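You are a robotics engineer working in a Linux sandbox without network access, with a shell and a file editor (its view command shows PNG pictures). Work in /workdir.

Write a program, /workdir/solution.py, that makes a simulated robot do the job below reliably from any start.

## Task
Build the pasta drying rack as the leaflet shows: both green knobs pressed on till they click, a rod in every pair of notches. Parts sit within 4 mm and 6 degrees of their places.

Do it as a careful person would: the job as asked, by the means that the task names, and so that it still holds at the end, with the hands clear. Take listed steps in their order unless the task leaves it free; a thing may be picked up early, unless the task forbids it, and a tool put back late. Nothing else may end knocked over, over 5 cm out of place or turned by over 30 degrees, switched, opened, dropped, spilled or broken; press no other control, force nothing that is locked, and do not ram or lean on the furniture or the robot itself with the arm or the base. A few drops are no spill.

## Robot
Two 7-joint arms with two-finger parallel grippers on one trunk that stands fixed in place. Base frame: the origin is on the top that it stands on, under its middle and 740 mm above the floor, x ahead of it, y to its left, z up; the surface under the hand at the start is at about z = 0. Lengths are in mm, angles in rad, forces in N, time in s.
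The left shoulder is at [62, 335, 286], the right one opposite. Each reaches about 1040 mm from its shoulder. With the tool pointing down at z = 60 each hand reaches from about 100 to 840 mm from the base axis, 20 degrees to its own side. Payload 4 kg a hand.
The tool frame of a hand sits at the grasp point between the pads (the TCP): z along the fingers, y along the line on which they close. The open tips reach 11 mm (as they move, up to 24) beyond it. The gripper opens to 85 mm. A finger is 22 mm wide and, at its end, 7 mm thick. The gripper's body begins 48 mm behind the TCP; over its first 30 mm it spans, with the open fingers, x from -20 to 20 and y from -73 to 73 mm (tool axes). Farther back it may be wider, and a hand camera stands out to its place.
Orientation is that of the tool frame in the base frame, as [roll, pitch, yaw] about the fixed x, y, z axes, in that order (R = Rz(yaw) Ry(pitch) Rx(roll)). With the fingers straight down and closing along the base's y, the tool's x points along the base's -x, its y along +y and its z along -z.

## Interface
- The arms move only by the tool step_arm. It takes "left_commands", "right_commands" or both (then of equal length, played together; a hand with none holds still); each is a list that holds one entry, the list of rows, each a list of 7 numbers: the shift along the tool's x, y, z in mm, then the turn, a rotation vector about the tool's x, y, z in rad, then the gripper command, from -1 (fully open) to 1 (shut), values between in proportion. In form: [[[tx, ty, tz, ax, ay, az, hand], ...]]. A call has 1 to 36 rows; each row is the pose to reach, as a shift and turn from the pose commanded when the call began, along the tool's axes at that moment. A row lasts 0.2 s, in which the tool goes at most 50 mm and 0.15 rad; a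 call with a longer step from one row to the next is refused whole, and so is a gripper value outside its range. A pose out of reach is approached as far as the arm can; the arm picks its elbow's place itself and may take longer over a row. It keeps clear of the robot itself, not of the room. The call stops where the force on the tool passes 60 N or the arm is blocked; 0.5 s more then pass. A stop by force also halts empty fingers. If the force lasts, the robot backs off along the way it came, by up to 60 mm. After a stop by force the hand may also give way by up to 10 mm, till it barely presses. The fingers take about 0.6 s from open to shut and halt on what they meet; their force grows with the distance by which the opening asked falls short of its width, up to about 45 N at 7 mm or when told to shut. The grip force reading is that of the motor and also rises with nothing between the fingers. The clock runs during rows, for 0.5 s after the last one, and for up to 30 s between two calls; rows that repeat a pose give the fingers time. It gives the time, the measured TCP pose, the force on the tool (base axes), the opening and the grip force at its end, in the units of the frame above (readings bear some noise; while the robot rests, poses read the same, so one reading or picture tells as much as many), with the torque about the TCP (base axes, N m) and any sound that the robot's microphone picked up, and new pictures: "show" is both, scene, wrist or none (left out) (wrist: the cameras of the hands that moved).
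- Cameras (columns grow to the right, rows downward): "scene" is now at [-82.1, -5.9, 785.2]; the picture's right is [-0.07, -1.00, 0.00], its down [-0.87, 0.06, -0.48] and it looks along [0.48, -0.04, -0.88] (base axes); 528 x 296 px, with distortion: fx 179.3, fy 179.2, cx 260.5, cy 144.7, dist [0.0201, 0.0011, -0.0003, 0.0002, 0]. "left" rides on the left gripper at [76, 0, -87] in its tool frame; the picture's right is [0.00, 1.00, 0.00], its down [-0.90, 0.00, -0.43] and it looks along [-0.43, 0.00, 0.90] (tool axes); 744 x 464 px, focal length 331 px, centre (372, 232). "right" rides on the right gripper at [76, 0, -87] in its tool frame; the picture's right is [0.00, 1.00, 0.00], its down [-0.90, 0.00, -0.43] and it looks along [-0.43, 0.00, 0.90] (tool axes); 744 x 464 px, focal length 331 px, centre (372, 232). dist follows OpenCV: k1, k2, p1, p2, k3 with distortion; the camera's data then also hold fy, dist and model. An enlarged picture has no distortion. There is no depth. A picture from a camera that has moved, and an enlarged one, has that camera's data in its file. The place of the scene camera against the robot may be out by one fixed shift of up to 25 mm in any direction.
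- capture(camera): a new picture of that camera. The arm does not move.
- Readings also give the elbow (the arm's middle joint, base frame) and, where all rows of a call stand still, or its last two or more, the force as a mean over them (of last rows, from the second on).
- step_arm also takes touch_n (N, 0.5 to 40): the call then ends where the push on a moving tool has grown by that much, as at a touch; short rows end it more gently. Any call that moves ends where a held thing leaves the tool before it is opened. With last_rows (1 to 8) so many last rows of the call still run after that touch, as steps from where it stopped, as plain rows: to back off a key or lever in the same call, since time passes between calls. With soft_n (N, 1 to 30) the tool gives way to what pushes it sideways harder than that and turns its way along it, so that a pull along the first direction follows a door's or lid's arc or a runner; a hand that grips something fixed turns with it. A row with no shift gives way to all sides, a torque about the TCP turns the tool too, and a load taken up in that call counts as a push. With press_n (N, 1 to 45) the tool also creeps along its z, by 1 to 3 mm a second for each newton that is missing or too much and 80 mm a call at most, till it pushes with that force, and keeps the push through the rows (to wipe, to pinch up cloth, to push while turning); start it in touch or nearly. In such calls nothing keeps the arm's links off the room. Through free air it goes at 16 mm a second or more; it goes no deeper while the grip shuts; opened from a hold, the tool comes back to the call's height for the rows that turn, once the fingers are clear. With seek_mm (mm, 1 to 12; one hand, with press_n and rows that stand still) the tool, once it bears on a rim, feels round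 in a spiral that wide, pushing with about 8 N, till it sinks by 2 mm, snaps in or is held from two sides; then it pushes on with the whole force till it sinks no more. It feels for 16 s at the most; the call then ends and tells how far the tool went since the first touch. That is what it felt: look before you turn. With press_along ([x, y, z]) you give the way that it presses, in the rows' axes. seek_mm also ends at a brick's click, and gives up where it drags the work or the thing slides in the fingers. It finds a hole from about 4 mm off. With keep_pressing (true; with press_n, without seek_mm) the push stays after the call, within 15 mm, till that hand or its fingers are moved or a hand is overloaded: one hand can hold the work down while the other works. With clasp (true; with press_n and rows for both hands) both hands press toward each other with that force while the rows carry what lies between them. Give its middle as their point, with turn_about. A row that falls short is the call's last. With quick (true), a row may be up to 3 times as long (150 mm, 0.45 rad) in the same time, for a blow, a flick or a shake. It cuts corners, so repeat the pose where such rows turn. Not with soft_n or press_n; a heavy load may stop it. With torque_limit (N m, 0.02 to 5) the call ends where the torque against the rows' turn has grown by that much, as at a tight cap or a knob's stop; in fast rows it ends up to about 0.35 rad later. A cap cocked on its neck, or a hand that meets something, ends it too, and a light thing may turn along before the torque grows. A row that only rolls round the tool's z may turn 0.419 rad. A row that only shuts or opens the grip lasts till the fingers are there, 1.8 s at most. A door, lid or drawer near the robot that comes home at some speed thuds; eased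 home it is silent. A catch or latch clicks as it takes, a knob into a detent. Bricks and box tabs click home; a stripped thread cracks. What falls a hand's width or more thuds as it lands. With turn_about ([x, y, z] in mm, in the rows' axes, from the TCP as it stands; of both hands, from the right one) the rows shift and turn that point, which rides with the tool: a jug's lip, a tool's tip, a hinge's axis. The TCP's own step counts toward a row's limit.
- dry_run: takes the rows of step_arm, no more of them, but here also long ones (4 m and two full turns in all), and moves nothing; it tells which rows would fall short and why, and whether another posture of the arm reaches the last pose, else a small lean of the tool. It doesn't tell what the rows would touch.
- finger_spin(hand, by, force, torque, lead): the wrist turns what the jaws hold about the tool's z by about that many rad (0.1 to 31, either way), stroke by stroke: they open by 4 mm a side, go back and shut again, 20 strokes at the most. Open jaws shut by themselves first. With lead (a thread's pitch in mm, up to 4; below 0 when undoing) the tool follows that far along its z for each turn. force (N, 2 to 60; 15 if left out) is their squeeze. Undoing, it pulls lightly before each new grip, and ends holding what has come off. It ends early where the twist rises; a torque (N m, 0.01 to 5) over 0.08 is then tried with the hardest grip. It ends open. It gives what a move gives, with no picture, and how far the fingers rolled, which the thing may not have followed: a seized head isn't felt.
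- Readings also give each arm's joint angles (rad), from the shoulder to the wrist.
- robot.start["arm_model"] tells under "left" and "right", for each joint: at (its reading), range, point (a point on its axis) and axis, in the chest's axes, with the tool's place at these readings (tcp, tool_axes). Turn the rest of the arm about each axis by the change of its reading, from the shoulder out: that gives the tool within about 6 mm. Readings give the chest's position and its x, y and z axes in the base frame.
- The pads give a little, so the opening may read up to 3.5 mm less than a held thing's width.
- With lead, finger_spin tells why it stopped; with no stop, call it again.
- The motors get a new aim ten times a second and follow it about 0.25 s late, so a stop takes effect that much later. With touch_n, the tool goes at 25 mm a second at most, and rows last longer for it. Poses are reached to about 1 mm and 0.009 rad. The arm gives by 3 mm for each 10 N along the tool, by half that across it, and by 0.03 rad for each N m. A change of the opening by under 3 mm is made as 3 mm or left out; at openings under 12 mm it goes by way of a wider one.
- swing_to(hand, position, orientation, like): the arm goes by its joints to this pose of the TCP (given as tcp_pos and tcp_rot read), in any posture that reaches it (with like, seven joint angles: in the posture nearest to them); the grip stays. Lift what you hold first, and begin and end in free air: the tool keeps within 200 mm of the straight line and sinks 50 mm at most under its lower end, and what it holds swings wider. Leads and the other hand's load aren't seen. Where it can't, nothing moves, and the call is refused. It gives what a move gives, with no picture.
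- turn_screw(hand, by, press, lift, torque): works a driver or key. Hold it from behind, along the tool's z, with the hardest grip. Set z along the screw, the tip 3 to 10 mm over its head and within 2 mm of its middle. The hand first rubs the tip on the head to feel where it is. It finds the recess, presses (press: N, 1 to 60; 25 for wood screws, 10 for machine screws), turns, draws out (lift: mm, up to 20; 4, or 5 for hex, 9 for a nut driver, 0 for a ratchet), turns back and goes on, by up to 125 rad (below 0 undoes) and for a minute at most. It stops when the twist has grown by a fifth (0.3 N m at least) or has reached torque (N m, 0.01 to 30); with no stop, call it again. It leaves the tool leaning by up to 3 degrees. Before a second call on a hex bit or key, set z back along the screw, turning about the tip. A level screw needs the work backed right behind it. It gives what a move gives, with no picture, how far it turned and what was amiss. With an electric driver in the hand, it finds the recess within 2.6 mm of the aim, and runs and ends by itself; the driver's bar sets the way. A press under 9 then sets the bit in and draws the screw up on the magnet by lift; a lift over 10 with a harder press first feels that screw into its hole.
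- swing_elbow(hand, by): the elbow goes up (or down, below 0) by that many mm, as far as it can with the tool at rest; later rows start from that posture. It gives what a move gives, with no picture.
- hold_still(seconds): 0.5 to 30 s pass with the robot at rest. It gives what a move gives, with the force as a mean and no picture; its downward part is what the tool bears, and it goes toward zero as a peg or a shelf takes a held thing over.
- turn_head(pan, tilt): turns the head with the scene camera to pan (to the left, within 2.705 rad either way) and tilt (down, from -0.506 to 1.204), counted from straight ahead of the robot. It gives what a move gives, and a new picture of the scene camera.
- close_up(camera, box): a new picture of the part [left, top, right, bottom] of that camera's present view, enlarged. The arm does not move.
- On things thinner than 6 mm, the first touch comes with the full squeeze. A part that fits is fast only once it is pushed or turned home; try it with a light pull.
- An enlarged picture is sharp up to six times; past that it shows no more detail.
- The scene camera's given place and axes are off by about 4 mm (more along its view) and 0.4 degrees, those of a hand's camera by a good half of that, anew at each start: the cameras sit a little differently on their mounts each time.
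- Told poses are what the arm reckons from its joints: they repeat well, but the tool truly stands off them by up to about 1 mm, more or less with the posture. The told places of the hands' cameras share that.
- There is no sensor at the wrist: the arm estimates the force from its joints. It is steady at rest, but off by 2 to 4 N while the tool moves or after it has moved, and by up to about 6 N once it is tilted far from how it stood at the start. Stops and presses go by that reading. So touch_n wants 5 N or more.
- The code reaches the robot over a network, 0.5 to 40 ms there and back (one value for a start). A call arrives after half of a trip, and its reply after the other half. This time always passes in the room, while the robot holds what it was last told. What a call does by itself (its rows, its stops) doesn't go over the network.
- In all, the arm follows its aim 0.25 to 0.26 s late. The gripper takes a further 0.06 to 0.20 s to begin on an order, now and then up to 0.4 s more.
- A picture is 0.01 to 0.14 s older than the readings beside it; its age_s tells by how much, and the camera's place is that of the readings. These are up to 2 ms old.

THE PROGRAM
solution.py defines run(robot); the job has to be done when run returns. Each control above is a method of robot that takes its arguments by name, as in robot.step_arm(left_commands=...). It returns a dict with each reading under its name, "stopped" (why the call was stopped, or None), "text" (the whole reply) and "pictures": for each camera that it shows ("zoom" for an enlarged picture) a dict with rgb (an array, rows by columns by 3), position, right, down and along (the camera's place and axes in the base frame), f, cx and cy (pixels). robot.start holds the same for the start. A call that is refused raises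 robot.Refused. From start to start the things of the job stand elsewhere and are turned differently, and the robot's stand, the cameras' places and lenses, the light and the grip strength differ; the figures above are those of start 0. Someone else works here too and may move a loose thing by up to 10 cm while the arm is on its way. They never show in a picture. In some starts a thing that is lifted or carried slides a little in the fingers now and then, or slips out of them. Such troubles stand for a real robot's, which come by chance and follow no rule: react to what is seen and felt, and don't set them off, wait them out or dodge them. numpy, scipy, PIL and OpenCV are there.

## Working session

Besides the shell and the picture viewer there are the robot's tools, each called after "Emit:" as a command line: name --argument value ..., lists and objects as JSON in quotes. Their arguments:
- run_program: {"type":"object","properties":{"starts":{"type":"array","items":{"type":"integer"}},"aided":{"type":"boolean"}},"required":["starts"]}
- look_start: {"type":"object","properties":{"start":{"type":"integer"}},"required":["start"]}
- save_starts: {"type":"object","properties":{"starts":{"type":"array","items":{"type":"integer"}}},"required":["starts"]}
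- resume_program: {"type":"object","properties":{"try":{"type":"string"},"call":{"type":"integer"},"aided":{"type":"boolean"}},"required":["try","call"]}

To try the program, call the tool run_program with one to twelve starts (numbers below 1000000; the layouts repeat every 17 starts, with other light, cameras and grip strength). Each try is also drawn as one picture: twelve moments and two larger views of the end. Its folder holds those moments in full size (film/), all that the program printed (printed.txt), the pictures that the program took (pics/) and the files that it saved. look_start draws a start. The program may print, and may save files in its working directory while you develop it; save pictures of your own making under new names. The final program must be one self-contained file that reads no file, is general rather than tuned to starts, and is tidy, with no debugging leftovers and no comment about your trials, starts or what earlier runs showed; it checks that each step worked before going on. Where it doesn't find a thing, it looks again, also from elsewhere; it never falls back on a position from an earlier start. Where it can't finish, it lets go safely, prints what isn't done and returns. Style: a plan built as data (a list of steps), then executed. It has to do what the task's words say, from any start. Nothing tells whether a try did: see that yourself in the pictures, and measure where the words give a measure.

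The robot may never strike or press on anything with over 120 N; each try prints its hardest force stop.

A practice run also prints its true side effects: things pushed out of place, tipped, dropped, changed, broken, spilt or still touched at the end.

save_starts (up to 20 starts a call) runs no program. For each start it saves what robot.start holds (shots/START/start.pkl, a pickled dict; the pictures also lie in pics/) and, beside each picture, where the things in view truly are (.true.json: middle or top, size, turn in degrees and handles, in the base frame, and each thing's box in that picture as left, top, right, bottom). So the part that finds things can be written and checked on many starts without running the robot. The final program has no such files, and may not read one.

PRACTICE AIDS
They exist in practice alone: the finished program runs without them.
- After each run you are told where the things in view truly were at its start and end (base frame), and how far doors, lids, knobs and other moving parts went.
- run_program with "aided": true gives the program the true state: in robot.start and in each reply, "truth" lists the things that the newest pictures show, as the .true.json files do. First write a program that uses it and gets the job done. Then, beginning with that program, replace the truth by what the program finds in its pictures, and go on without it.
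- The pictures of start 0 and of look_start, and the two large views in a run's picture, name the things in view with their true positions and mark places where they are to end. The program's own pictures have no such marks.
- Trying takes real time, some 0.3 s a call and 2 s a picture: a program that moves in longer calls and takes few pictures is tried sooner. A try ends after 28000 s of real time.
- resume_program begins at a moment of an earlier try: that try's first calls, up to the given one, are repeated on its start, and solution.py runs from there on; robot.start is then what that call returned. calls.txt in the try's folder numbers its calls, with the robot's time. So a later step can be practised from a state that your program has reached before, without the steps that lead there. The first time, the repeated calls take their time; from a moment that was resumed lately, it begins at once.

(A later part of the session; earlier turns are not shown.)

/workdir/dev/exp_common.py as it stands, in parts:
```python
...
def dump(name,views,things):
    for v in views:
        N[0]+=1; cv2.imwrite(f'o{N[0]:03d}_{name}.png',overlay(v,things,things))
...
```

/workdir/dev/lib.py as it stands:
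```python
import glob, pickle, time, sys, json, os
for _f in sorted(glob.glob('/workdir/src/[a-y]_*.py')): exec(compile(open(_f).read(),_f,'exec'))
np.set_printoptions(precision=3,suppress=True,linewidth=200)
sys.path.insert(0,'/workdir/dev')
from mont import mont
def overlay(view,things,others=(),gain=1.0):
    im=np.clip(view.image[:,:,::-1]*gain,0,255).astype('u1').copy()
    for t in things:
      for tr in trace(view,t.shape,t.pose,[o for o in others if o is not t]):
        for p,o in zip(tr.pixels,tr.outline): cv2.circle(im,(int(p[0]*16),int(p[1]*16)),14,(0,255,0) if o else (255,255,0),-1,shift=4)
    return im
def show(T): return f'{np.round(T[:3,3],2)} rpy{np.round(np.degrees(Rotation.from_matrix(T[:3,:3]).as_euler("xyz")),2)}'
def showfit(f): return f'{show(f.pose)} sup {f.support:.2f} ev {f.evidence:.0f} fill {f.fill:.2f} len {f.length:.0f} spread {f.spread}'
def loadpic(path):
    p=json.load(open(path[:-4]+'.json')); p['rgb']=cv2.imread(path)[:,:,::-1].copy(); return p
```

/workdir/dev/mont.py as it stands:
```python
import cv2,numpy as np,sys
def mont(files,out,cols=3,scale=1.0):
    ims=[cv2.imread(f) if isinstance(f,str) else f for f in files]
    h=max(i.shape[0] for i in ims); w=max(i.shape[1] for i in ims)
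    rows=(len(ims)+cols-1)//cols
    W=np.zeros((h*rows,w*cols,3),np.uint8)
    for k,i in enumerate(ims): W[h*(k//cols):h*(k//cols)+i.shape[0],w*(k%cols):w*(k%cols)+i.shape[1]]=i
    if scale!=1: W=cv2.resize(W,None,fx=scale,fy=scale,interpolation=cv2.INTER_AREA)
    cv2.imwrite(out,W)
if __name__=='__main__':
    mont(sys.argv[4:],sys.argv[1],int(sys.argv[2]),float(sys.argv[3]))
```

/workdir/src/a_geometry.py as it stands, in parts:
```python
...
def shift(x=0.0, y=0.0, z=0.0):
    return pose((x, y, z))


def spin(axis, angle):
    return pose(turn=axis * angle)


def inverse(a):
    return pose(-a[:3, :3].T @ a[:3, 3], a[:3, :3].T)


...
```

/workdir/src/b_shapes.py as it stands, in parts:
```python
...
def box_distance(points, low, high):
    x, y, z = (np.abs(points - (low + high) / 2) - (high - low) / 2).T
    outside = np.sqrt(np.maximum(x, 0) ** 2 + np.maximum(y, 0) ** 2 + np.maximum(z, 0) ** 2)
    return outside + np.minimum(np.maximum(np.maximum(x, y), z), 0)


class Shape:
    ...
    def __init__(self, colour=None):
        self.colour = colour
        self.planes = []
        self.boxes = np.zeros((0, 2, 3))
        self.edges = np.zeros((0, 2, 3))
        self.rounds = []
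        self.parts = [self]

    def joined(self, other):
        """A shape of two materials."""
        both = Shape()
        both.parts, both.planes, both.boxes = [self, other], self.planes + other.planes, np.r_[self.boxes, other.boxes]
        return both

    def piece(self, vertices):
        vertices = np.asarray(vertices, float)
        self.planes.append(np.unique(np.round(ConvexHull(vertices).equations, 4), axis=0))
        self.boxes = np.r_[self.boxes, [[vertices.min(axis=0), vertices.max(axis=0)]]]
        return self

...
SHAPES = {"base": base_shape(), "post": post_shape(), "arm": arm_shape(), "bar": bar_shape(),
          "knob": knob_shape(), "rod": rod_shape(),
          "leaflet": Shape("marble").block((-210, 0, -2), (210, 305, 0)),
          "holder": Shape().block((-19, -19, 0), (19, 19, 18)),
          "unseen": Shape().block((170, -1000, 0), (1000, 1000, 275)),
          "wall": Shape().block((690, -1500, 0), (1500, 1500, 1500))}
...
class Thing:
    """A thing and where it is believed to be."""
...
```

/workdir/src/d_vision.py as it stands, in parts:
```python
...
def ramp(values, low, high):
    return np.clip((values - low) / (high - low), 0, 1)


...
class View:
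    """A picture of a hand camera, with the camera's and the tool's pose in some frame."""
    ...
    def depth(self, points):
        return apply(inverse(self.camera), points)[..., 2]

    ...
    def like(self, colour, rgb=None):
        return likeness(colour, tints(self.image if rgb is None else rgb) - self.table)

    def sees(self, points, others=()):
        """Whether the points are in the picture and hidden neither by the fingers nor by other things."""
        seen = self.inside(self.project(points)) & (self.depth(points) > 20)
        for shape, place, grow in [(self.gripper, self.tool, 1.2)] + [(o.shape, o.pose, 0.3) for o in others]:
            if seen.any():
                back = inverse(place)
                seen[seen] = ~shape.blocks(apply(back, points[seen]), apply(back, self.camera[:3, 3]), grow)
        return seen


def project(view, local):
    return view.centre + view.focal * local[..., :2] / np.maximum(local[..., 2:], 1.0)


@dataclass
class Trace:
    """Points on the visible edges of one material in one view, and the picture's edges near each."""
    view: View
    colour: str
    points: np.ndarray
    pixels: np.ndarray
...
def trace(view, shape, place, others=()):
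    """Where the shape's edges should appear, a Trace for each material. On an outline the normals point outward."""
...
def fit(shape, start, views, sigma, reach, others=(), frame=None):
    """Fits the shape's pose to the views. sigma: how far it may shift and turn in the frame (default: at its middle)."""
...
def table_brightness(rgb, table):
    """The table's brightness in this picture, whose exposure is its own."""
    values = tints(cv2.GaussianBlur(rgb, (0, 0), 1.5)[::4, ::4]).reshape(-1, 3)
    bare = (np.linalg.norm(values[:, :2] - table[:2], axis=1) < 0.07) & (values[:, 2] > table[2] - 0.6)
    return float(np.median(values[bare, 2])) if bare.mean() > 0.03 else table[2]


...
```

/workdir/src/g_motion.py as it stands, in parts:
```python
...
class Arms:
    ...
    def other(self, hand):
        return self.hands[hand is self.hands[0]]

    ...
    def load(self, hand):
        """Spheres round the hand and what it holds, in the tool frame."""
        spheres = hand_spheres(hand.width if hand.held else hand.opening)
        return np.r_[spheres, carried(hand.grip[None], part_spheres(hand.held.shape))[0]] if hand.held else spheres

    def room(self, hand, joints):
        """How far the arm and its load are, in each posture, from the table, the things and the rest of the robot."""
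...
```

```bash
cd /workdir && ls runs/016_start13/pics | head -30; python3 dev/mont.py pics/m.png 3 0.8 $(ls runs/016_start13/pics/*_right.png runs/016_start13/pics/*_left.png)
```

```text
000_left.json
000_left.png
000_right.json
000_right.png
000_scene.json
000_scene.png
006_right.json
006_right.png
010_right.json
010_right.png
013_right.json
013_right.png
017_right.json
017_right.png
020_right.json
020_right.png
024_left.json
024_left.png
027_left.json
027_left.png
031_left.json
031_left.png
034_left.json
034_left.png
038_left.json
038_left.png
```

View /workdir/pics/m.png

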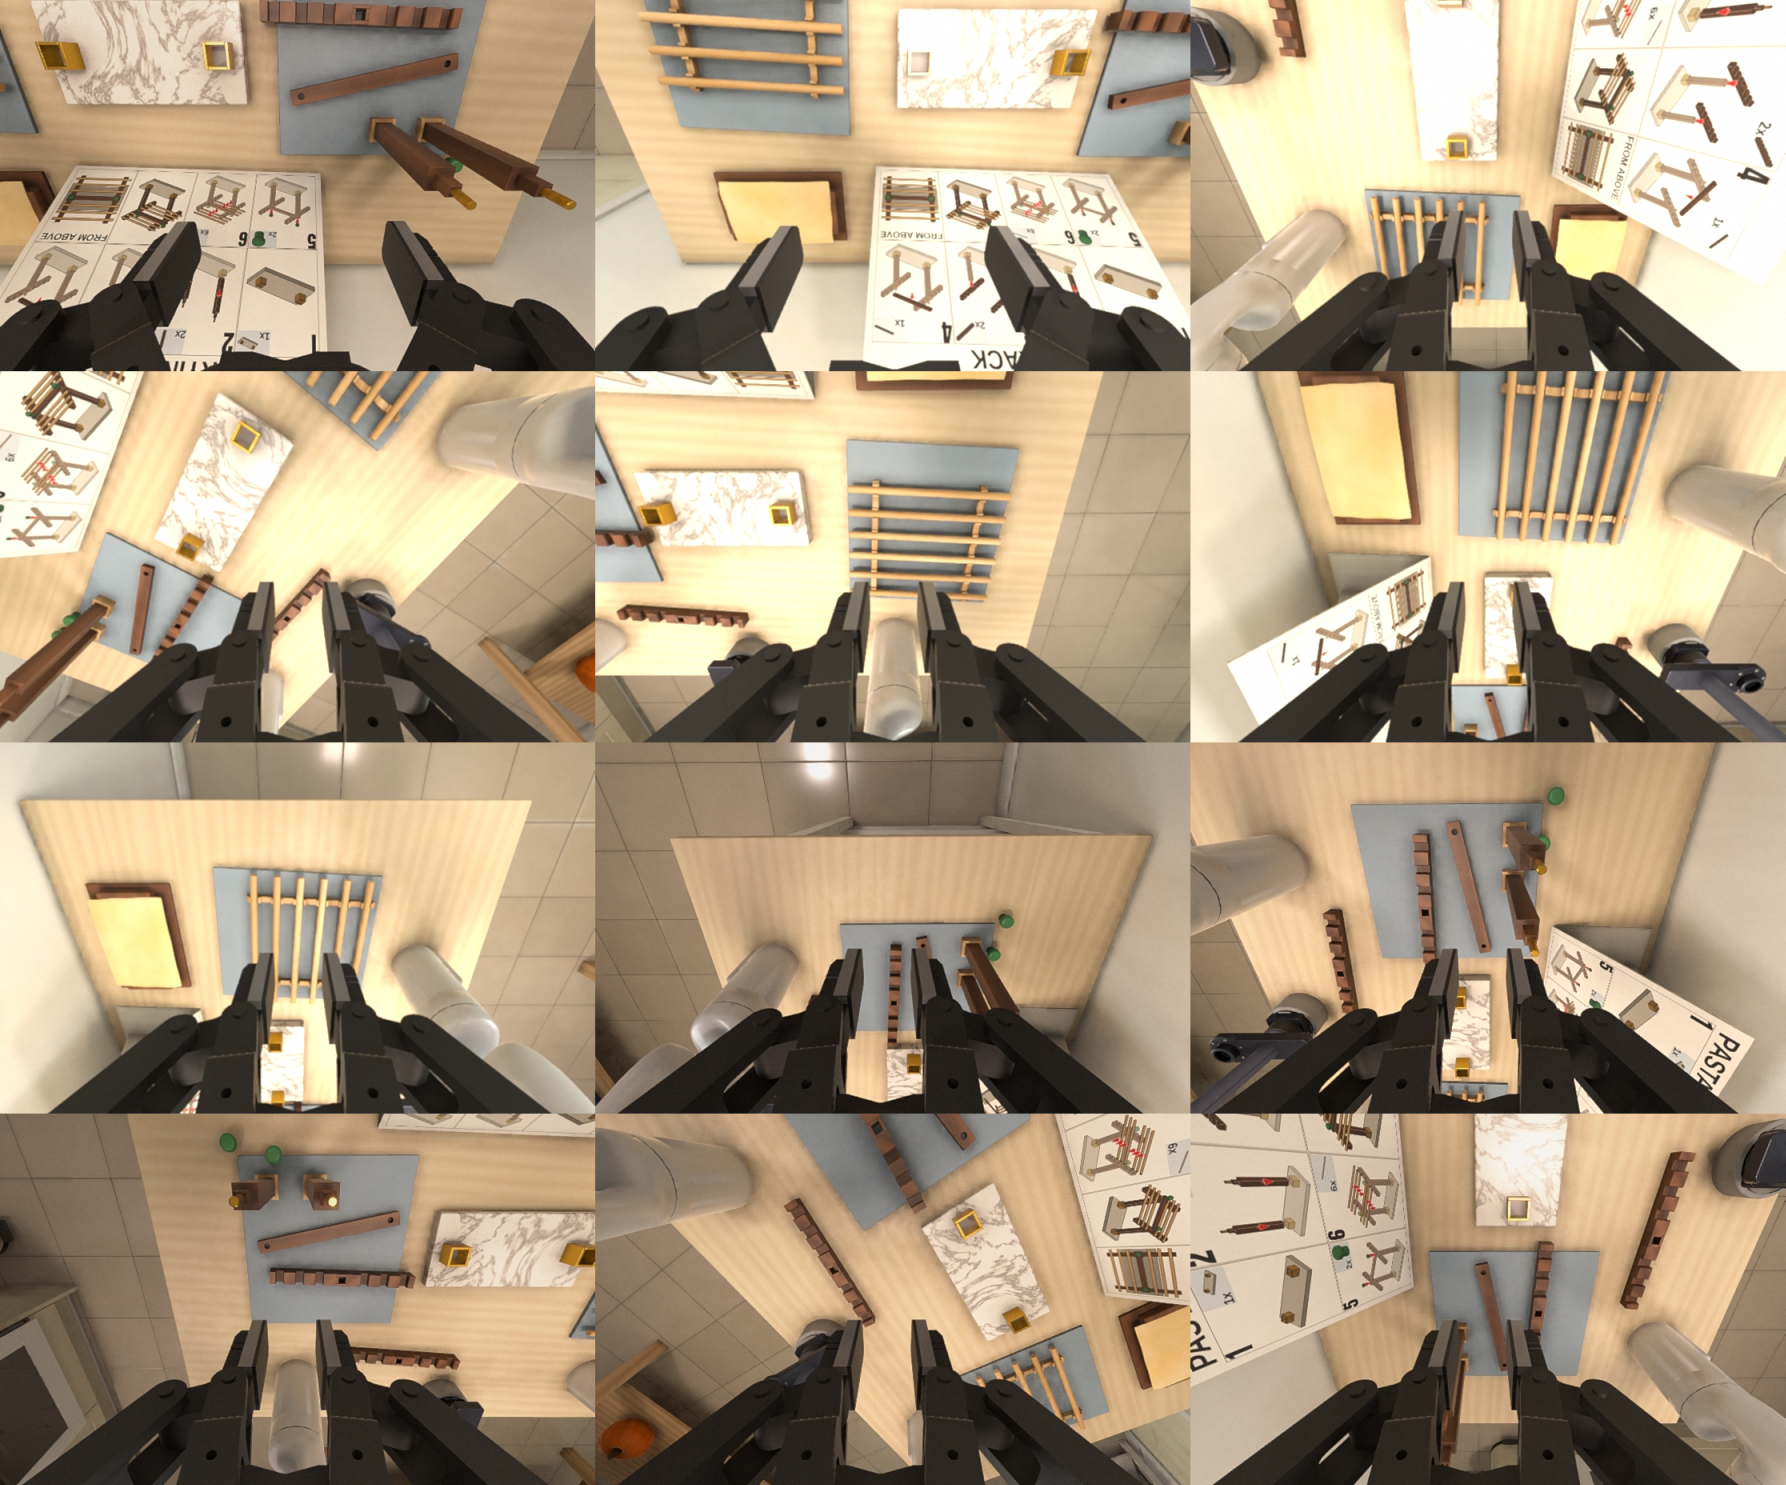

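```bash
cd /workdir && ls runs/016_start13; cat dev/t1.py; grep -n "settle" -B12 -A6 dev/exp[123].py | head -70; python3 - <<'EOF'
import json
for n in (10,13,15):
    for c in ('scene','left','right'):
        t=json.load(open(f'/workdir/shots/{n}/pics/000_{c}.true.json'))['things']
        print(n,c,[(x['name'],x.get('centre'),x.get('size'),x.get('yaw'),x.get('tilt')) for x in t if any(k in x['name'] for k in ('leaflet','board','knob'))])
EOF
```

```text
calls.txt
film
film.png
pics
printed.txt
solution.py
survey.pkl
exec(open('/workdir/dev/lib.py').read())
import glob
base=shift(306.5,-72.3,0)@spin(Z,np.radians(-85.1))
for corr in [np.eye(4),pose((.5,-.43,-2.6),(.0013,0,.002))]:
  print('corr')
  for f in sorted(glob.glob('/workdir/runs/00[236]_start0/pics/*_left.png')):
    p=loadpic(f); tb=table_tint(p['rgb']); v=View(p,85 if '006' not in f else 24,tb,corr)
    r=fit(SHAPES['base'],base,[v],[3,3,3,.002,.002,.02],5)
    if r.length>150: print(f[-28:],np.round(v.camera[:3,3]),showfit(r))
10 scene [('green knob', [455.0, 92.0, 12.0], [25.0, 25.0, 26.0], -127.0, 82), ('green knob', [331.0, 35.0, 13.0], [25.0, 25.0, 26.0], -92.0, 0), ('rod board', [300.0, -383.0, 13.0], [280.0, 300.0, 26.0], -96.0, 0)]
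10 left [('green knob', [455.0, 92.0, 12.0], [25.0, 25.0, 26.0], -127.0, 82), ('green knob', [331.0, 35.0, 13.0], [25.0, 25.0, 26.0], -92.0, 0), ('rod board', [300.0, -383.0, 13.0], [280.0, 300.0, 26.0], -96.0, 0)]
10 right [('green knob', [455.0, 92.0, 12.0], [25.0, 25.0, 26.0], -127.0, 82), ('green knob', [331.0, 35.0, 13.0], [25.0, 25.0, 26.0], -92.0, 0), ('rod board', [300.0, -383.0, 13.0], [280.0, 300.0, 26.0], -96.0, 0)]
13 scene [('green knob', [515.0, 429.0, 13.0], [25.0, 25.0, 26.0], 164.0, 0), ('green knob', [499.0, 362.0, 21.0], [25.0, 25.0, 26.0], -117.0, 0), ('drying rack leaflet', [623.0, -5.0, 133.0], [420.0, 193.0, 265.0], -92.0, 0), ('post board', [350.0, 280.0, 13.0], [280.0, 300.0, 26.0], -90.0, 0)]
13 left [('green knob', [515.0, 429.0, 13.0], [25.0, 25.0, 26.0], 164.0, 0), ('green knob', [499.0, 362.0, 21.0], [25.0, 25.0, 26.0], -117.0, 0), ('drying rack leaflet', [623.0, -5.0, 133.0], [420.0, 193.0, 265.0], -92.0, 0), ('post board', [350.0, 280.0, 13.0], [280.0, 300.0, 26.0], -90.0, 0)]
13 right [('green knob', [515.0, 429.0, 13.0], [25.0, 25.0, 26.0], 164.0, 0), ('green knob', [499.0, 362.0, 21.0], [25.0, 25.0, 26.0], -117.0, 0), ('drying rack leaflet', [623.0, -5.0, 133.0], [420.0, 193.0, 265.0], -92.0, 0), ('post board', [350.0, 280.0, 13.0], [280.0, 300.0, 26.0], -90.0, 0)]
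15 scene [('green knob', [319.0, 214.0, 21.0], [25.0, 25.0, 26.0], -1.0, 0), ('drying rack leaflet', [623.0, 20.0, 133.0], [420.0, 193.0, 265.0], -89.0, 0), ('pasta board', [605.0, -340.0, 14.0], [230.0, 150.0, 28.0], -90.0, 0)]
15 left [('green knob', [319.0, 214.0, 21.0], [25.0, 25.0, 26.0], -1.0, 0), ('drying rack leaflet', [623.0, 20.0, 133.0], [420.0, 193.0, 265.0], -89.0, 0), ('pasta board', [605.0, -340.0, 14.0], [230.0, 150.0, 28.0], -90.0, 0)]
15 right [('green knob', [319.0, 214.0, 21.0], [25.0, 25.0, 26.0], -1.0, 0), ('drying rack leaflet', [623.0, 20.0, 133.0], [420.0, 193.0, 265.0], -89.0, 0), ('pasta board', [605.0, -340.0, 14.0], [230.0, 150.0, 28.0], -90.0, 0)]
```

Emit:
run_program --starts '[15]'

```text
start 15: the program ran to its end; ended at 50 s after 34 calls; force stops 0; side effects: none; picture: runs/017_start15/film.png
truly, at the start (base frame, mm): marble rack base middle [322.0, 5.0, 26.0], turned 31.0 degrees; rack post middle [443.0, 424.0, 133.0], turned -88.0 degrees; notched arm middle [223.0, 373.0, 21.0], turned 180.0 degrees; rack post middle [445.0, 349.0, 133.0], turned -88.0 degrees; notched arm middle [310.0, 374.0, 21.0], turned 17.0 degrees; tie bar middle [383.0, 312.0, 14.0], turned -88.0 degrees; drying rod middle [192.0, -374.0, 26.0], turned -167.0 degrees; drying rod middle [231.0, -365.0, 26.0], turned -167.0 degrees; drying rod middle [270.0, -355.0, 26.0], turned -167.0 degrees; drying rod middle [309.0, -346.0, 26.0], turned -167.0 degrees; drying rod middle [348.0, -337.0, 26.0], turned -167.0 degrees; drying rod middle [387.0, -327.0, 26.0], turned -167.0 degrees; green knob middle [319.0, 214.0, 21.0], turned -1.0 degrees; drying rack leaflet middle [623.0, 20.0, 133.0], turned -89.0 degrees; fresh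 pasta sheet middle [605.0, -340.0, 28.0], its own corners [[539.0, -244.0, 26.0], [539.0, -435.0, 27.0], [669.0, -431.0, 27.0], [669.0, -247.0, 27.0]], 100% lying open; pasta board middle [605.0, -340.0, 14.0], turned -90.0 degrees
truly, at the end (base frame, mm): marble rack base middle [322.0, 5.0, 26.0], turned 31.0 degrees; rack post middle [443.0, 424.0, 133.0], turned -88.0 degrees; notched arm middle [223.0, 373.0, 21.0], turned 180.0 degrees; rack post middle [445.0, 349.0, 133.0], turned -88.0 degrees; notched arm middle [310.0, 374.0, 21.0], turned 17.0 degrees; tie bar middle [383.0, 312.0, 14.0], turned -88.0 degrees; drying rod middle [192.0, -374.0, 26.0], turned -167.0 degrees; drying rod middle [231.0, -365.0, 26.0], turned -167.0 degrees; drying rod middle [270.0, -355.0, 26.0], turned -167.0 degrees; drying rod middle [309.0, -346.0, 26.0], turned -167.0 degrees; drying rod middle [348.0, -337.0, 26.0], turned -167.0 degrees; drying rod middle [387.0, -327.0, 26.0], turned -167.0 degrees; green knob middle [319.0, 214.0, 21.0], turned -1.0 degrees; drying rack leaflet middle [623.0, 20.0, 133.0], turned -89.0 degrees; rod board middle [313.0, -345.0, 13.0], turned -77.0 degrees; post board middle [341.0, 325.0, 13.0], turned -88.0 degrees
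  left t=2.4 to [439. 187. 344.] stop=None gap=[0.385 0.006] dq=[ 0.04 -0.02  0.07  0.   -0.03 -0.01  0.03]
  left t=9.4 to [300. 560. 380.] stop=None gap=[1.118 0.005] dq=[ 0.12 -0.    0.13  0.   -0.01  0.    0.01]
  right t=11.4 to [ 401. -111.  375.] stop=None gap=[0.826 0.005] dq=[-0.3   0.13 -0.51 -0.01  0.2   0.07 -0.19]
  right t=13.5 to [400. -90. 370.] stop=None gap=[0.412 0.004] dq=[-0.62  0.13 -0.95 -0.03  0.31  0.04 -0.29]
  right t=19.4 to [ 250. -130.  380.] stop=None gap=[0.592 0.002] dq=[-0.64 -0.   -0.56 -0.02 -0.05  0.    0.08]
  right t=22.9 to [ 400. -330.  380.] stop=None gap=[0.735 0.003] dq=[-0.14  0.   -0.16 -0.    0.01 -0.   -0.01]
  right t=27.0 to [ 410. -350.  370.] stop=None gap=[0.424 0.006] dq=[-0.04 -0.   -0.04  0.   -0.   -0.   -0.  ]
  right t=30.7 to [ 300. -560.  380.] stop=None gap=[0.938 0.006] dq=[ 0.27 -0.01  0.29  0.01 -0.02 -0.    0.02]
  left t=32.4 to [300. 560. 380.] stop=None gap=[0.806 0.004] dq=[ 0.12 -0.    0.13  0.   -0.01  0.    0.01]
  left t=35.5 to [410. 350. 370.] stop=None gap=[0.539 0.004] dq=[-0.16  0.01 -0.17 -0.    0.02  0.   -0.02]
  left t=39.7 to [400. 330. 380.] stop=None gap=[0.332 0.005] dq=[-0.25  0.01 -0.27 -0.01  0.02  0.   -0.02]
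  left t=43.2 to [250. 130. 380.] stop=None gap=[0.927 0.004] dq=[-0.69 -0.01 -0.61 -0.01 -0.05  0.    0.08]
  left t=49.0 to [400.  90. 370.] stop=None gap=[0.4   0.002] dq=[-0.53  0.09 -0.77 -0.02  0.23  0.02 -0.22]
cpu 0.45169607500000003 time 50.0
```

```bash
cd /workdir && python3 dev/mont.py pics/m.png 3 0.7 runs/017_start15/pics/000_scene.png $(ls runs/017_start15/pics/0[1-9]*_left.png)
```

```text
(no output)
```

View /workdir/pics/m.png

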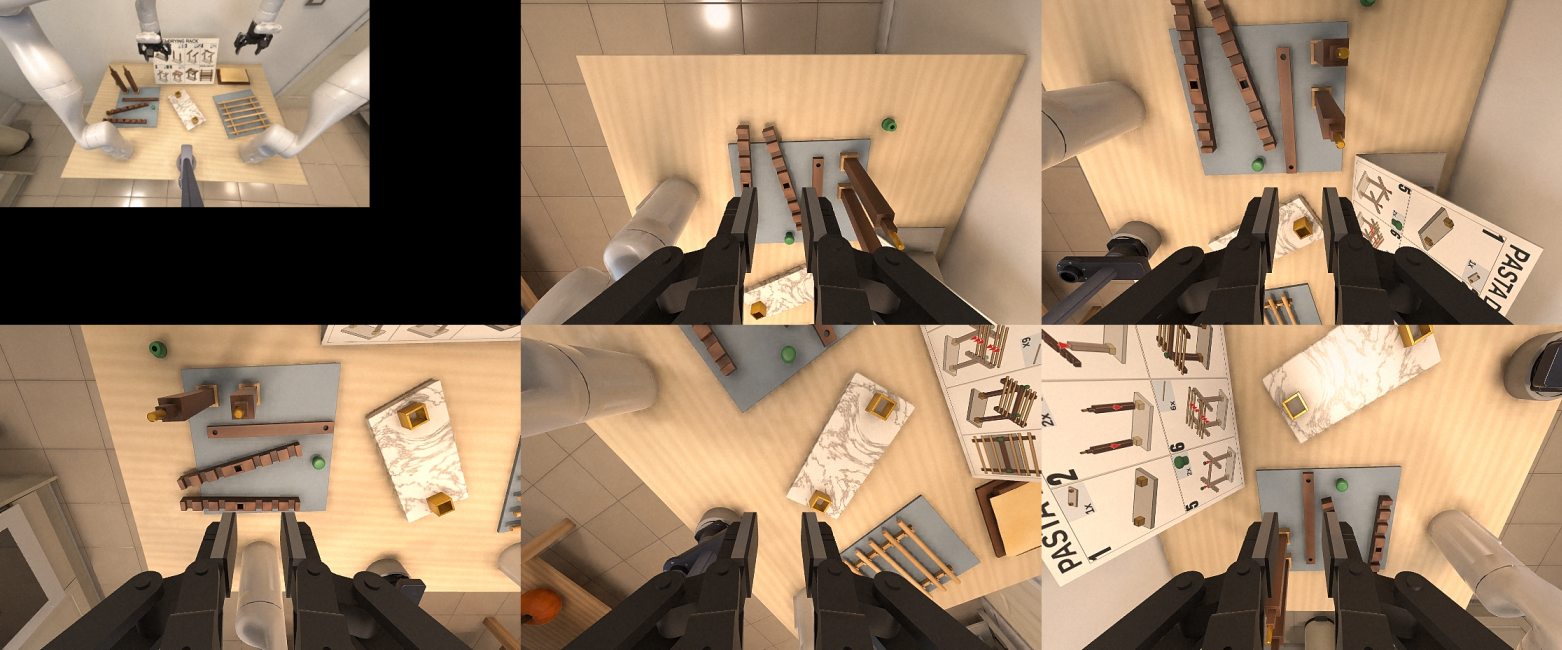

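```bash
cd /workdir && python3 - <<'EOF'
import re
p='src/b_shapes.py'; s=open(p).read()
s=s.replace("""        self.planes = []
        self.boxes""","""        self.hulls = []
        self.planes = []
        self.boxes""")
s=s.replace("""        self.planes.append(np.unique(np.round(ConvexHull""","""        self.hulls.append(vertices)
        self.planes.append(np.unique(np.round(ConvexHull""")
s=s.replace("""        both.parts, both.planes, both.boxes = [self, other], self.planes + other.planes, np.r_[self.boxes, other.boxes]
""","""        both.parts, both.boxes = [self, other], np.r_[self.boxes, other.boxes]
        both.hulls, both.planes = self.hulls + other.hulls, self.planes + other.planes
""")
open(p,'w').write(s)
EOF
cat > src/e_search.py <<'EOF'
# ----------------------------------------------------------------------------
# Finding things anywhere on the table
# ----------------------------------------------------------------------------

CELL = 2.5
TABLE_AREA = np.array([(-80.0, -780.0), (660.0, 780.0)])
QUARTER = np.pi / 2


@dataclass(eq=False)
class Rest:
    """One way for a thing to lie, and the turns about the vertical that its outline leaves open."""
    kind: str
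    turn: np.ndarray
    headings: tuple = (0.0,)

    def placed(self, x, y, floor, heading):
        """The thing's pose with its middle over the point and its lowest point on the floor."""
        shape = SHAPES[self.kind]
        middle = apply(self.turn, np.mean(shape.parts[0].bounds, axis=0))
        bottom = apply(self.turn, np.concatenate(shape.hulls))[:, 2].min()
        return shift(x, y, floor) @ spin(Z, heading) @ shift(-middle[0], -middle[1], -bottom) @ self.turn

    @property
    def size(self):
        return np.ptp(apply(self.turn, np.concatenate(SHAPES[self.kind].parts[0].hulls)), axis=0)


BOTH_WAYS = (0.0, np.pi)
RESTS = [Rest("base", np.eye(4)),
         Rest("post", np.eye(4), (0.0, 0.52, 1.05)), Rest("post", spin(Y, QUARTER), BOTH_WAYS),
         Rest("arm", np.eye(4)), Rest("arm", spin(X, QUARTER), BOTH_WAYS), Rest("arm", spin(X, np.pi)),
         Rest("arm", spin(Y, QUARTER), tuple(np.arange(12) * np.pi / 6)),
         Rest("bar", np.eye(4)), Rest("bar", spin(X, QUARTER)),
         Rest("knob", np.eye(4)), Rest("knob", spin(Y, 1.42), tuple(np.arange(10) * np.pi / 5)), Rest("knob", spin(X, np.pi)),
         Rest("rod", np.eye(4))]


class Overview:
    """Pictures laid together as if seen from straight above."""

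    def __init__(self, views, area, known=()):
        self.views, self.origin = views, area[0]
        self.size = tuple(((area[1] - area[0]) / CELL).astype(int))
        self.open = [view.unhidden(known) for view in views]
        self.votes = {}

    def slice(self, colour, height):
        """From -1 to 1 for each cell: whether the pictures show this colour where it would be at this height."""
        if colour not in self.votes:
            self.votes[colour] = [np.dstack([(2 * view.like(colour) - 1) * mask, mask]).astype(np.float32)
                                  for view, mask in zip(self.views, self.open)]
        total = 0
        for view, votes in zip(self.views, self.votes[colour]):
            plane = inverse(view.camera)[:3] @ np.array([[CELL, 0, self.origin[0]], [0, CELL, self.origin[1]], [0, 0, height], [0, 0, 1]])
            lens = np.array([[view.focal, 0, view.centre[0]], [0, view.focal, view.centre[1]], [0, 0, 1]])
            total = total + cv2.warpPerspective(votes, lens @ plane, self.size, flags=cv2.INTER_LINEAR | cv2.WARP_INVERSE_MAP)
        return total[..., 0] / (total[..., 1] + 0.3)

    def patches(self, colour, heights, length, width, count):
        """The likeliest places (x, y, heading) of patches of this colour and size that stand out from their surroundings."""
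        votes = np.mean([self.slice(colour, height) for height in heights], axis=0)
        reach = int(np.hypot(length, width) / 2 / CELL) + 7
        dy, dx = np.mgrid[-reach:reach + 1, -reach:reach + 1] * CELL
        headings = np.arange(0, np.pi, 0.05 if length > 2 * width else 4)
        scores = []
        for heading in headings:
            along, across = dx * np.cos(heading) + dy * np.sin(heading), dy * np.cos(heading) - dx * np.sin(heading)
            outside = np.maximum(np.abs(along) - length / 2, np.abs(across) - width / 2)
            inner, ring = ramp(-outside, 0, CELL), (outside > 4) & (outside < 12)
            kernel = inner / inner.sum() - 0.5 * ring / ring.sum()
            scores.append(cv2.filter2D(votes, -1, kernel.astype(np.float32), borderType=cv2.BORDER_CONSTANT))
        best, heading = np.max(scores, axis=0), headings[np.argmax(scores, axis=0)]
        found = []
        while len(found) < count and best.max() > 0.25:
            row, column = np.unravel_index(best.argmax(), best.shape)
            found.append((*(self.origin + CELL * np.array([column, row])), heading[row, column], best.max()))
            blank = ((float(column), float(row)), (1.3 * length / CELL, (width + 22) / CELL), float(np.degrees(heading[row, column])))
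            cv2.fillConvexPoly(best, cv2.boxPoints(blank).astype(np.int32), 0)
        return found


def best_views(views, shape, place, others=(), count=4):
    """The views that show most of the shape."""
    worth = [sum(len(t.points) for t in trace(view, shape, place, others)) for view in views]
    return [views[k] for k in np.argsort(worth)[::-1][:count] if worth[k] > 10]


def same_thing(a, b):
    """Whether two things take up the same room."""
    def share(inner, outer):
        core = np.linspace(*inner.shape.bounds, 9) * (np.ptp(inner.shape.bounds, axis=0) > 200) \
            + np.mean(inner.shape.bounds, axis=0) * (np.ptp(inner.shape.bounds, axis=0) <= 200)
        return np.mean(box_distance(apply(inverse(outer.pose) @ inner.pose, core), *outer.shape.parts[0].bounds) < 2)
    return max(share(a, b), share(b, a)) > 0.5


def search(views, wanted, known=(), area=TABLE_AREA, floors=(4.0,)):
    """Up to so many things of each kind that the views show, other than the known ones."""
    overview, fits = Overview(views, area, known), []
    for rest, floor in itertools.product(RESTS, floors):
        if not wanted.get(rest.kind):
            continue
        shape, (length, width, height) = SHAPES[rest.kind], rest.size
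        heights = floor + height * np.array([0.25, 0.5, 0.75] if height > 50 else [0.6])
        for x, y, heading, score in overview.patches(shape.parts[0].colour, heights, length, width, wanted[rest.kind] + 3):
            starts = [rest.placed(x, y, floor, heading + turn) for turn in rest.headings]
            chosen = best_views(views, shape, starts[0], known)
            turn = 0.3 if len(starts) > 2 else 0.08
            for start in starts if chosen else ():
                frame = shift(*Thing(rest.kind, start).middle)
                fits.append((rest, fit(shape, start, chosen, [6, 6, 6, 0.06, 0.06, turn], 9, known, frame), score, len(chosen)))
    return fits
EOF
python3 - <<'EOF'
p='/workdir/src/d_vision.py'; s=open(p).read()
s=s.replace('''        return seen


def project''','''        return seen

    def unhidden(self, things=()):
        """A mask of the picture that leaves out the fingers and the things."""
        mask = np.ones(self.image.shape[:2], np.uint8)
        for shape, place in [(self.gripper, self.tool)] + [(thing.shape, thing.pose) for thing in things]:
            for corners in (apply(place, hull) for hull in shape.hulls):
                if self.depth(corners).min() > 5:
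                    cv2.fillConvexPoly(mask, cv2.convexHull(np.int32(self.project(corners))), 0)
        return cv2.erode(mask, np.ones((5, 5), np.uint8))


def project''')
open(p,'w').write(s)
EOF
cat >> dev/lib.py <<'EOF'
def survey_views(n):
    d=glob.glob(f'/workdir/runs/01[567]_start{n}')[0]
    out,start=pickle.load(open(d+'/survey.pkl','rb')); vs=[]
    for name,p,w,tb,q,oq in out:
        v=View(p,w,tb); v.table=np.r_[tb[:2],table_brightness(p['rgb'],tb)]; v.name=name; vs.append(v)
    return vs
KIND={'marble rack base':'base','rack post':'post','notched arm':'arm','tie bar':'bar','drying rod':'rod','green knob':'knob','drying rack leaflet':'leaflet'}
def truth(n):
    return [(KIND[t['name']],np.array(t['centre']),t.get('yaw'),t.get('tilt')) for t in json.load(open(f'/workdir/shots/{n}/pics/000_scene.true.json'))['things'] if t['name'] in KIND]
EOF
cat > dev/t5.py <<'EOF'
exec(open('/workdir/dev/lib.py').read())
n=int(sys.argv[1]); vs=survey_views(n)
o=Overview(vs,TABLE_AREA)
ims=[np.uint8((o.slice(c,h).T[::-1,::-1]+1)*127) for c,h in (('walnut',20),('walnut',120),('green',20),('beech',26),('marble',14),('marble',0))]
cv2.imwrite('/workdir/pics/m.png',np.vstack([np.hstack(ims[:3]),np.hstack(ims[3:])]))
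EOF
python3 dev/t5.py 13 && cp pics/m.png pics/a.png && python3 dev/t5.py 15 && python3 dev/mont.py pics/m2.png 1 0.9 pics/a.png pics/m.png
```

```text
(no output)
```

View /workdir/pics/m2.png

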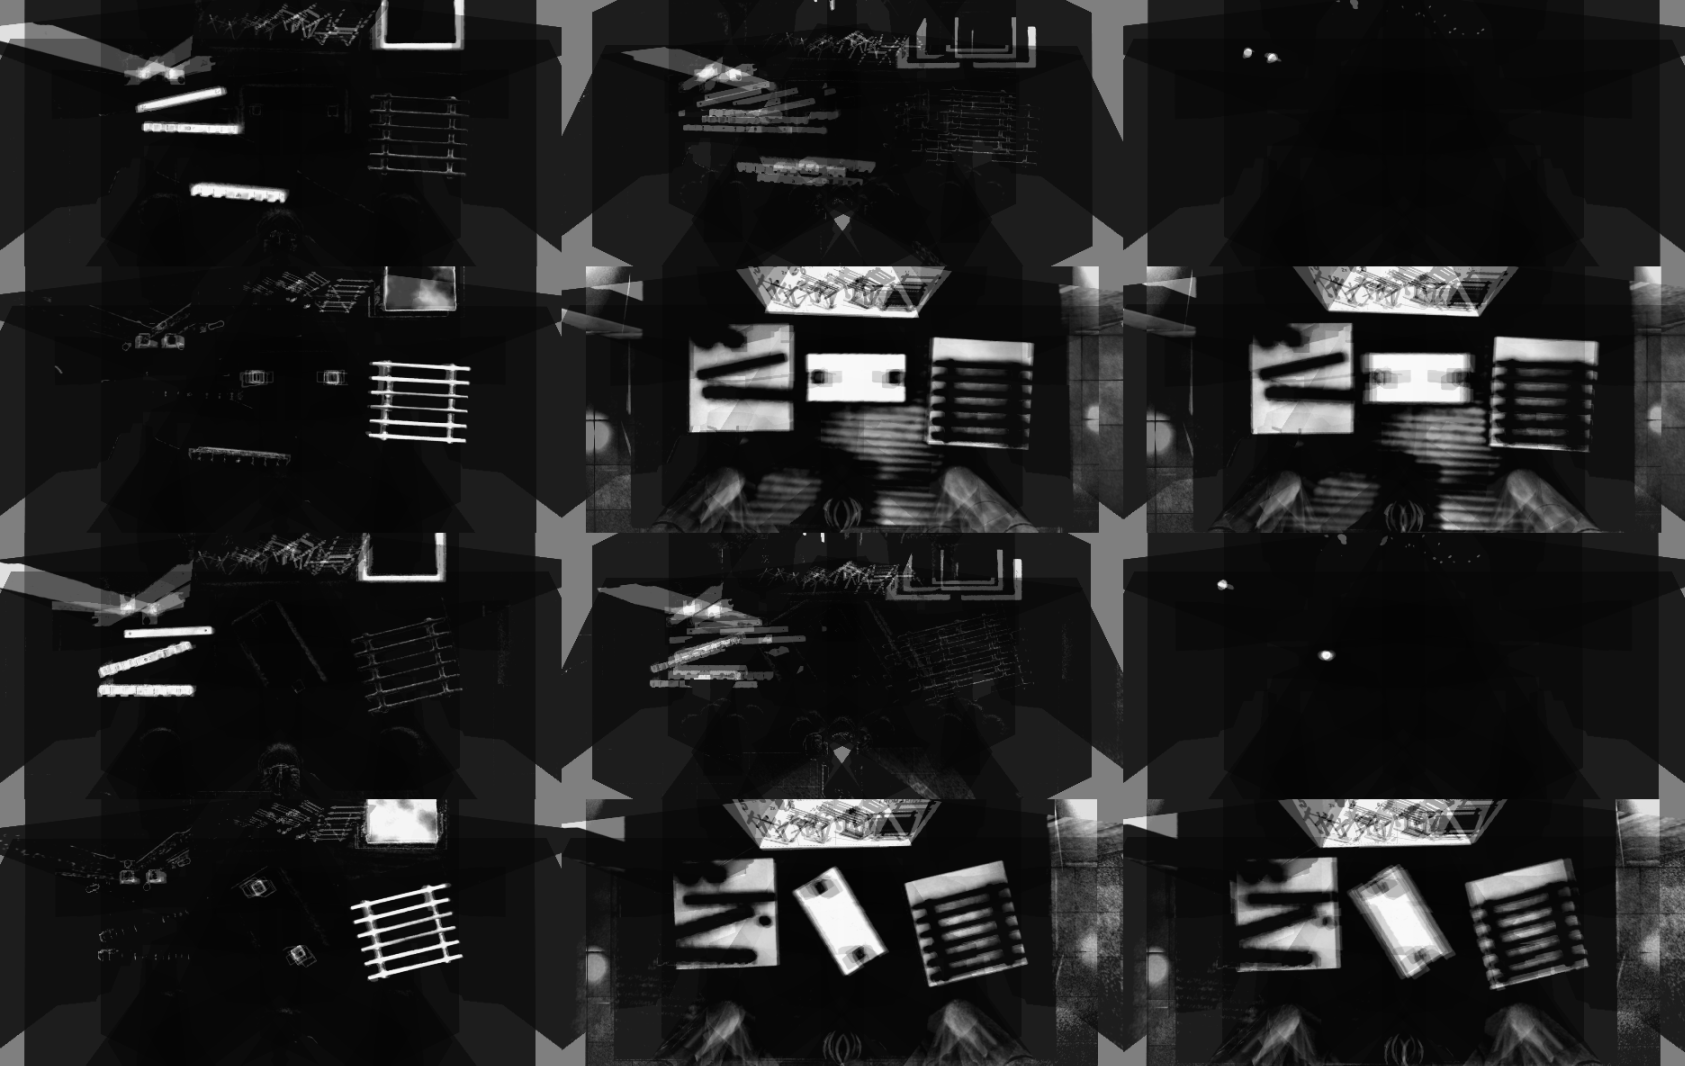

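```bash
cd /workdir && cat > dev/t6.py <<'EOF'
exec(open('/workdir/dev/lib.py').read())
cv2.setNumThreads(1)
for n in map(int,sys.argv[1:]):
    vs=survey_views(n); t0=time.time()
    fits=search(vs,dict(base=1,post=2,arm=2,bar=1,knob=2,rod=6))
    T=truth(n); rows=[]
    for rest,f,score,nv in fits:
        m=Thing(rest.kind,f.pose).middle
        d=[(np.linalg.norm(m-c),k) for k,c,_,_ in T]; dd,k=min(d)
        rows.append((n,rest.kind,RESTS.index(rest),k if dd<25 else '-',dd,score,nv,f.support,f.fill,f.evidence,f.length,m,f.pose,f.spread))
    pickle.dump(rows,open(f'/tmp/fits{n}.pkl','wb'))
    print(n,len(fits),time.time()-t0,flush=True)
EOF
export OMP_NUM_THREADS=1 OPENBLAS_NUM_THREADS=1; (python3 dev/t6.py 13 0 & python3 dev/t6.py 15 10; wait)
cat > dev/t7.py <<'EOF'
import pickle,sys,numpy as np
for n in map(int,sys.argv[1:]):
    rows=pickle.load(open(f'/tmp/fits{n}.pkl','rb'))
    rows.sort(key=lambda r:(r[3],round(r[11][0]/30),round(r[11][1]/30),-r[9]))
    last=None;c=0
    for r in rows:
        key=(r[3],round(r[11][0]/30),round(r[11][1]/30)); c=c+1 if key==last else 0; last=key
        if r[7]>.55 and c<3: print(n,f'{r[1]:5s} r{r[2]:<2d} true={r[3]:5s} d={r[4]:5.1f} sc={r[5]:.2f} nv={r[6]} sup={r[7]:.2f} fill={r[8]:.2f} ev={r[9]:5.0f} len={r[10]:5.0f}',r[11].round())
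EOF
python3 dev/t7.py 13 15
```

```text
13 134 22.076061725616455
15 147 24.30686593055725
0 149 26.490337133407593
10 150 29.682780504226685
13 post  r2  true=-     d= 34.2 sc=1.09 nv=4 sup=0.57 fill=0.63 ev=  625 len= 2357 [122. 150.  14.]
13 post  r2  true=-     d= 31.1 sc=1.14 nv=4 sup=0.55 fill=0.68 ev=  765 len= 2353 [304. 279.  13.]
13 bar   r8  true=-     d=152.5 sc=1.16 nv=4 sup=0.81 fill=0.86 ev= 1327 len= 2241 [ 534. -388.   13.]
13 bar   r7  true=-     d=158.5 sc=0.92 nv=4 sup=0.60 fill=0.61 ev=  494 len= 2001 [ 539. -386.    8.]
13 arm   r3  true=arm   d=  3.5 sc=1.08 nv=4 sup=0.72 fill=0.73 ev= 2063 len= 2405 [119. 119.  14.]
13 arm   r5  true=arm   d=  3.1 sc=1.08 nv=4 sup=0.61 fill=0.70 ev= 1106 len= 2337 [119. 114.  15.]
13 bar   r8  true=arm   d= 11.4 sc=0.87 nv=4 sup=0.61 fill=0.93 ev=  994 len= 2064 [124. 127.  12.]
13 arm   r3  true=arm   d=  4.7 sc=1.19 nv=4 sup=0.79 fill=0.75 ev= 2799 len= 2424 [302. 253.  22.]
13 arm   r5  true=arm   d=  4.5 sc=1.19 nv=4 sup=0.75 fill=0.76 ev= 1527 len= 2388 [302. 253.  22.]
13 bar   r7  true=arm   d=  7.3 sc=1.17 nv=4 sup=0.80 fill=0.88 ev= 1362 len= 2134 [302. 243.  17.]
13 post  r2  true=arm   d= 11.6 sc=1.14 nv=4 sup=0.59 fill=0.63 ev=  928 len= 2324 [303. 257.  13.]
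13 bar   r7  true=bar   d=  8.4 sc=1.25 nv=4 sup=0.79 fill=0.82 ev= 1976 len= 2101 [383. 281.   6.]
13 bar   r8  true=bar   d= 13.9 sc=1.16 nv=4 sup=0.64 fill=0.72 ev=  790 len= 2198 [387. 281.   2.]
13 arm   r4  true=bar   d= 12.6 sc=1.01 nv=4 sup=0.56 fill=0.44 ev=  459 len= 2675 [382. 272.   2.]
13 base  r0  true=base  d=  2.3 sc=1.20 nv=4 sup=0.69 fill=0.69 ev= 2622 len= 4434 [349. -41.  24.]
13 knob  r11 true=knob  d=  9.1 sc=0.76 nv=4 sup=0.61 fill=0.58 ev=   97 len=  413 [502. 367.  14.]
13 knob  r9  true=knob  d=  5.3 sc=0.73 nv=4 sup=0.60 fill=0.62 ev=  105 len=  405 [511. 432.  11.]
13 post  r1  true=post  d=  8.2 sc=0.91 nv=4 sup=0.74 fill=0.70 ev=  927 len= 1189 [453. 299. 125.]
13 arm   r6  true=post  d=  7.4 sc=0.93 nv=4 sup=0.69 fill=0.67 ev=  373 len= 1376 [455. 294. 129.]
13 arm   r6  true=post  d=  3.5 sc=0.93 nv=4 sup=0.56 fill=0.62 ev=  228 len= 1365 [455. 299. 130.]
13 post  r1  true=post  d= 13.1 sc=0.87 nv=4 sup=0.69 fill=0.72 ev=  837 len= 1260 [454. 375. 120.]
13 arm   r6  true=post  d=  8.2 sc=0.88 nv=4 sup=0.57 fill=0.60 ev=   72 len= 1410 [453. 375. 125.]
13 post  r1  true=post  d=  3.1 sc=0.87 nv=4 sup=0.61 fill=0.68 ev=  775 len= 1242 [454. 376. 130.]
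13 post  r1  true=post  d=  5.5 sc=0.87 nv=4 sup=0.63 fill=0.68 ev=  344 len= 1228 [454. 376. 128.]
13 rod   r12 true=rod   d=  2.0 sc=1.05 nv=4 sup=0.77 fill=0.91 ev=  812 len= 1435 [ 181. -380.   25.]
13 rod   r12 true=rod   d=  2.3 sc=0.97 nv=4 sup=0.83 fill=0.87 ev=  993 len= 1485 [ 221. -384.   26.]
13 rod   r12 true=rod   d=  3.1 sc=0.32 nv=4 sup=0.94 fill=0.38 ev= 1535 len= 1728 [ 260. -387.   26.]
13 rod   r12 true=rod   d=  4.0 sc=0.37 nv=4 sup=0.95 fill=0.46 ev= 1497 len= 1652 [ 300. -390.   26.]
13 rod   r12 true=rod   d=  2.0 sc=0.89 nv=4 sup=0.94 fill=0.92 ev= 1401 len= 1585 [ 341. -390.   26.]
13 rod   r12 true=rod   d=  4.2 sc=0.92 nv=4 sup=0.90 fill=0.79 ev= 1487 len= 1831 [ 380. -392.   23.]
15 post  r2  true=-     d= 33.2 sc=1.16 nv=4 sup=0.60 fill=0.62 ev=  721 len= 1699 [217. 341.  14.]
15 post  r2  true=-     d= 41.0 sc=1.07 nv=4 sup=0.63 fill=0.55 ev=  751 len= 1844 [294. 405.   0.]
15 knob  r11 true=-     d=158.2 sc=0.85 nv=3 sup=0.72 fill=0.76 ev=  142 len=  313 [517. 503.  17.]
15 knob  r10 true=-     d=162.0 sc=0.74 nv=3 sup=0.64 fill=0.62 ev=   76 len=  322 [519. 502.  13.]
15 knob  r10 true=-     d=159.8 sc=0.74 nv=3 sup=0.56 fill=0.54 ev=   76 len=  312 [515. 507.  17.]
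15 bar   r8  true=-     d=148.4 sc=1.15 nv=4 sup=0.80 fill=0.83 ev= 1344 len= 2163 [ 535. -333.   14.]
15 bar   r7  true=-     d=155.3 sc=0.86 nv=4 sup=0.64 fill=0.63 ev=  731 len= 1916 [ 541. -333.    6.]
15 arm   r3  true=arm   d=  4.4 sc=1.17 nv=4 sup=0.99 fill=0.90 ev= 3484 len= 1717 [223. 374.  25.]
15 arm   r5  true=arm   d=  5.0 sc=1.17 nv=4 sup=0.82 fill=0.81 ev= 1643 len= 1658 [223. 374.  26.]
15 bar   r7  true=arm   d= 13.3 sc=1.11 nv=4 sup=0.75 fill=0.95 ev= 1111 len= 1665 [219. 370.   9.]
15 arm   r4  true=arm   d=  8.8 sc=1.19 nv=4 sup=0.71 fill=0.80 ev= 1225 len= 2010 [218. 377.  15.]
15 arm   r3  true=arm   d=  1.9 sc=1.08 nv=4 sup=0.98 fill=0.71 ev= 3633 len= 1820 [310. 375.  23.]
15 arm   r4  true=arm   d=  4.0 sc=1.04 nv=4 sup=0.79 fill=0.70 ev= 1442 len= 2309 [309. 375.  17.]
15 bar   r7  true=arm   d= 11.8 sc=1.03 nv=4 sup=0.67 fill=0.81 ev= 1076 len= 1790 [312. 363.  24.]
15 arm   r5  true=arm   d=  2.7 sc=1.08 nv=4 sup=0.77 fill=0.64 ev= 1795 len= 1815 [309. 377.  20.]
15 post  r2  true=arm   d=  9.1 sc=1.07 nv=4 sup=0.71 fill=0.55 ev= 1252 len= 1898 [306. 382.  18.]
15 arm   r4  true=arm   d=  6.2 sc=1.04 nv=4 sup=0.69 fill=0.66 ev= 1063 len= 2198 [308. 379.  18.]
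15 bar   r7  true=bar   d=  5.3 sc=1.26 nv=4 sup=0.88 fill=0.92 ev= 2241 len= 2174 [382. 315.   9.]
15 arm   r5  true=bar   d=  7.1 sc=1.19 nv=4 sup=0.72 fill=0.72 ev= 1298 len= 2381 [383. 308.   8.]
15 post  r2  true=bar   d=  6.0 sc=1.17 nv=4 sup=0.61 fill=0.63 ev=  765 len= 2365 [383. 308.  19.]
15 post  r2  true=bar   d= 21.0 sc=1.17 nv=4 sup=0.57 fill=0.70 ev=  615 len= 2334 [382. 332.  19.]
15 arm   r3  true=bar   d=  8.8 sc=1.19 nv=4 sup=0.70 fill=0.60 ev=  108 len= 2393 [382. 315.  22.]
15 base  r0  true=base  d=  2.0 sc=1.15 nv=4 sup=0.67 fill=0.51 ev= 2471 len= 4598 [322.   5.  28.]
15 knob  r11 true=knob  d= 11.9 sc=1.08 nv=4 sup=0.86 fill=0.94 ev=  344 len=  377 [320. 216.  33.]
15 knob  r9  true=knob  d=  1.9 sc=1.08 nv=4 sup=0.88 fill=0.99 ev=  255 len=  359 [319. 216.  22.]
15 knob  r10 true=knob  d=  6.8 sc=0.93 nv=4 sup=0.66 fill=0.72 ev=  150 len=  399 [320. 211.  27.]
15 post  r1  true=post  d= 11.6 sc=0.89 nv=4 sup=0.71 fill=0.76 ev=  831 len= 1275 [445. 353. 122.]
15 post  r1  true=post  d=  3.5 sc=0.89 nv=4 sup=0.63 fill=0.76 ev=  488 len= 1492 [447. 348. 130.]
15 arm   r6  true=post  d=  4.2 sc=0.89 nv=4 sup=0.65 fill=0.67 ev=  484 len= 1459 [447. 348. 130.]
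15 post  r1  true=post  d=  2.7 sc=0.87 nv=4 sup=0.76 fill=0.76 ev= 1008 len= 1240 [442. 426. 135.]
15 post  r1  true=post  d=  2.7 sc=0.87 nv=4 sup=0.76 fill=0.76 ev=  989 len= 1240 [442. 426. 135.]
15 arm   r6  true=post  d=  4.8 sc=0.90 nv=4 sup=0.55 fill=0.59 ev=  679 len= 1365 [443. 426. 129.]
15 rod   r12 true=rod   d=  1.2 sc=0.88 nv=4 sup=0.70 fill=0.96 ev=  626 len= 1452 [ 193. -374.   27.]
15 rod   r12 true=rod   d=  5.3 sc=0.93 nv=4 sup=0.73 fill=0.92 ev=  705 len= 1457 [ 234. -368.   30.]
15 rod   r12 true=rod   d=  4.6 sc=0.58 nv=4 sup=0.80 fill=0.52 ev= 1028 len= 1690 [ 271. -355.   31.]
15 rod   r12 true=rod   d=  2.9 sc=0.72 nv=4 sup=0.85 fill=0.71 ev= 1248 len= 1768 [ 310. -346.   29.]
15 rod   r12 true=rod   d=  3.5 sc=0.95 nv=4 sup=0.80 fill=0.93 ev= 1117 len= 1770 [ 349. -339.   29.]
15 rod   r12 true=rod   d=  9.0 sc=1.06 nv=4 sup=0.74 fill=0.86 ev= 1168 len= 2082 [ 387. -333.   19.]
```

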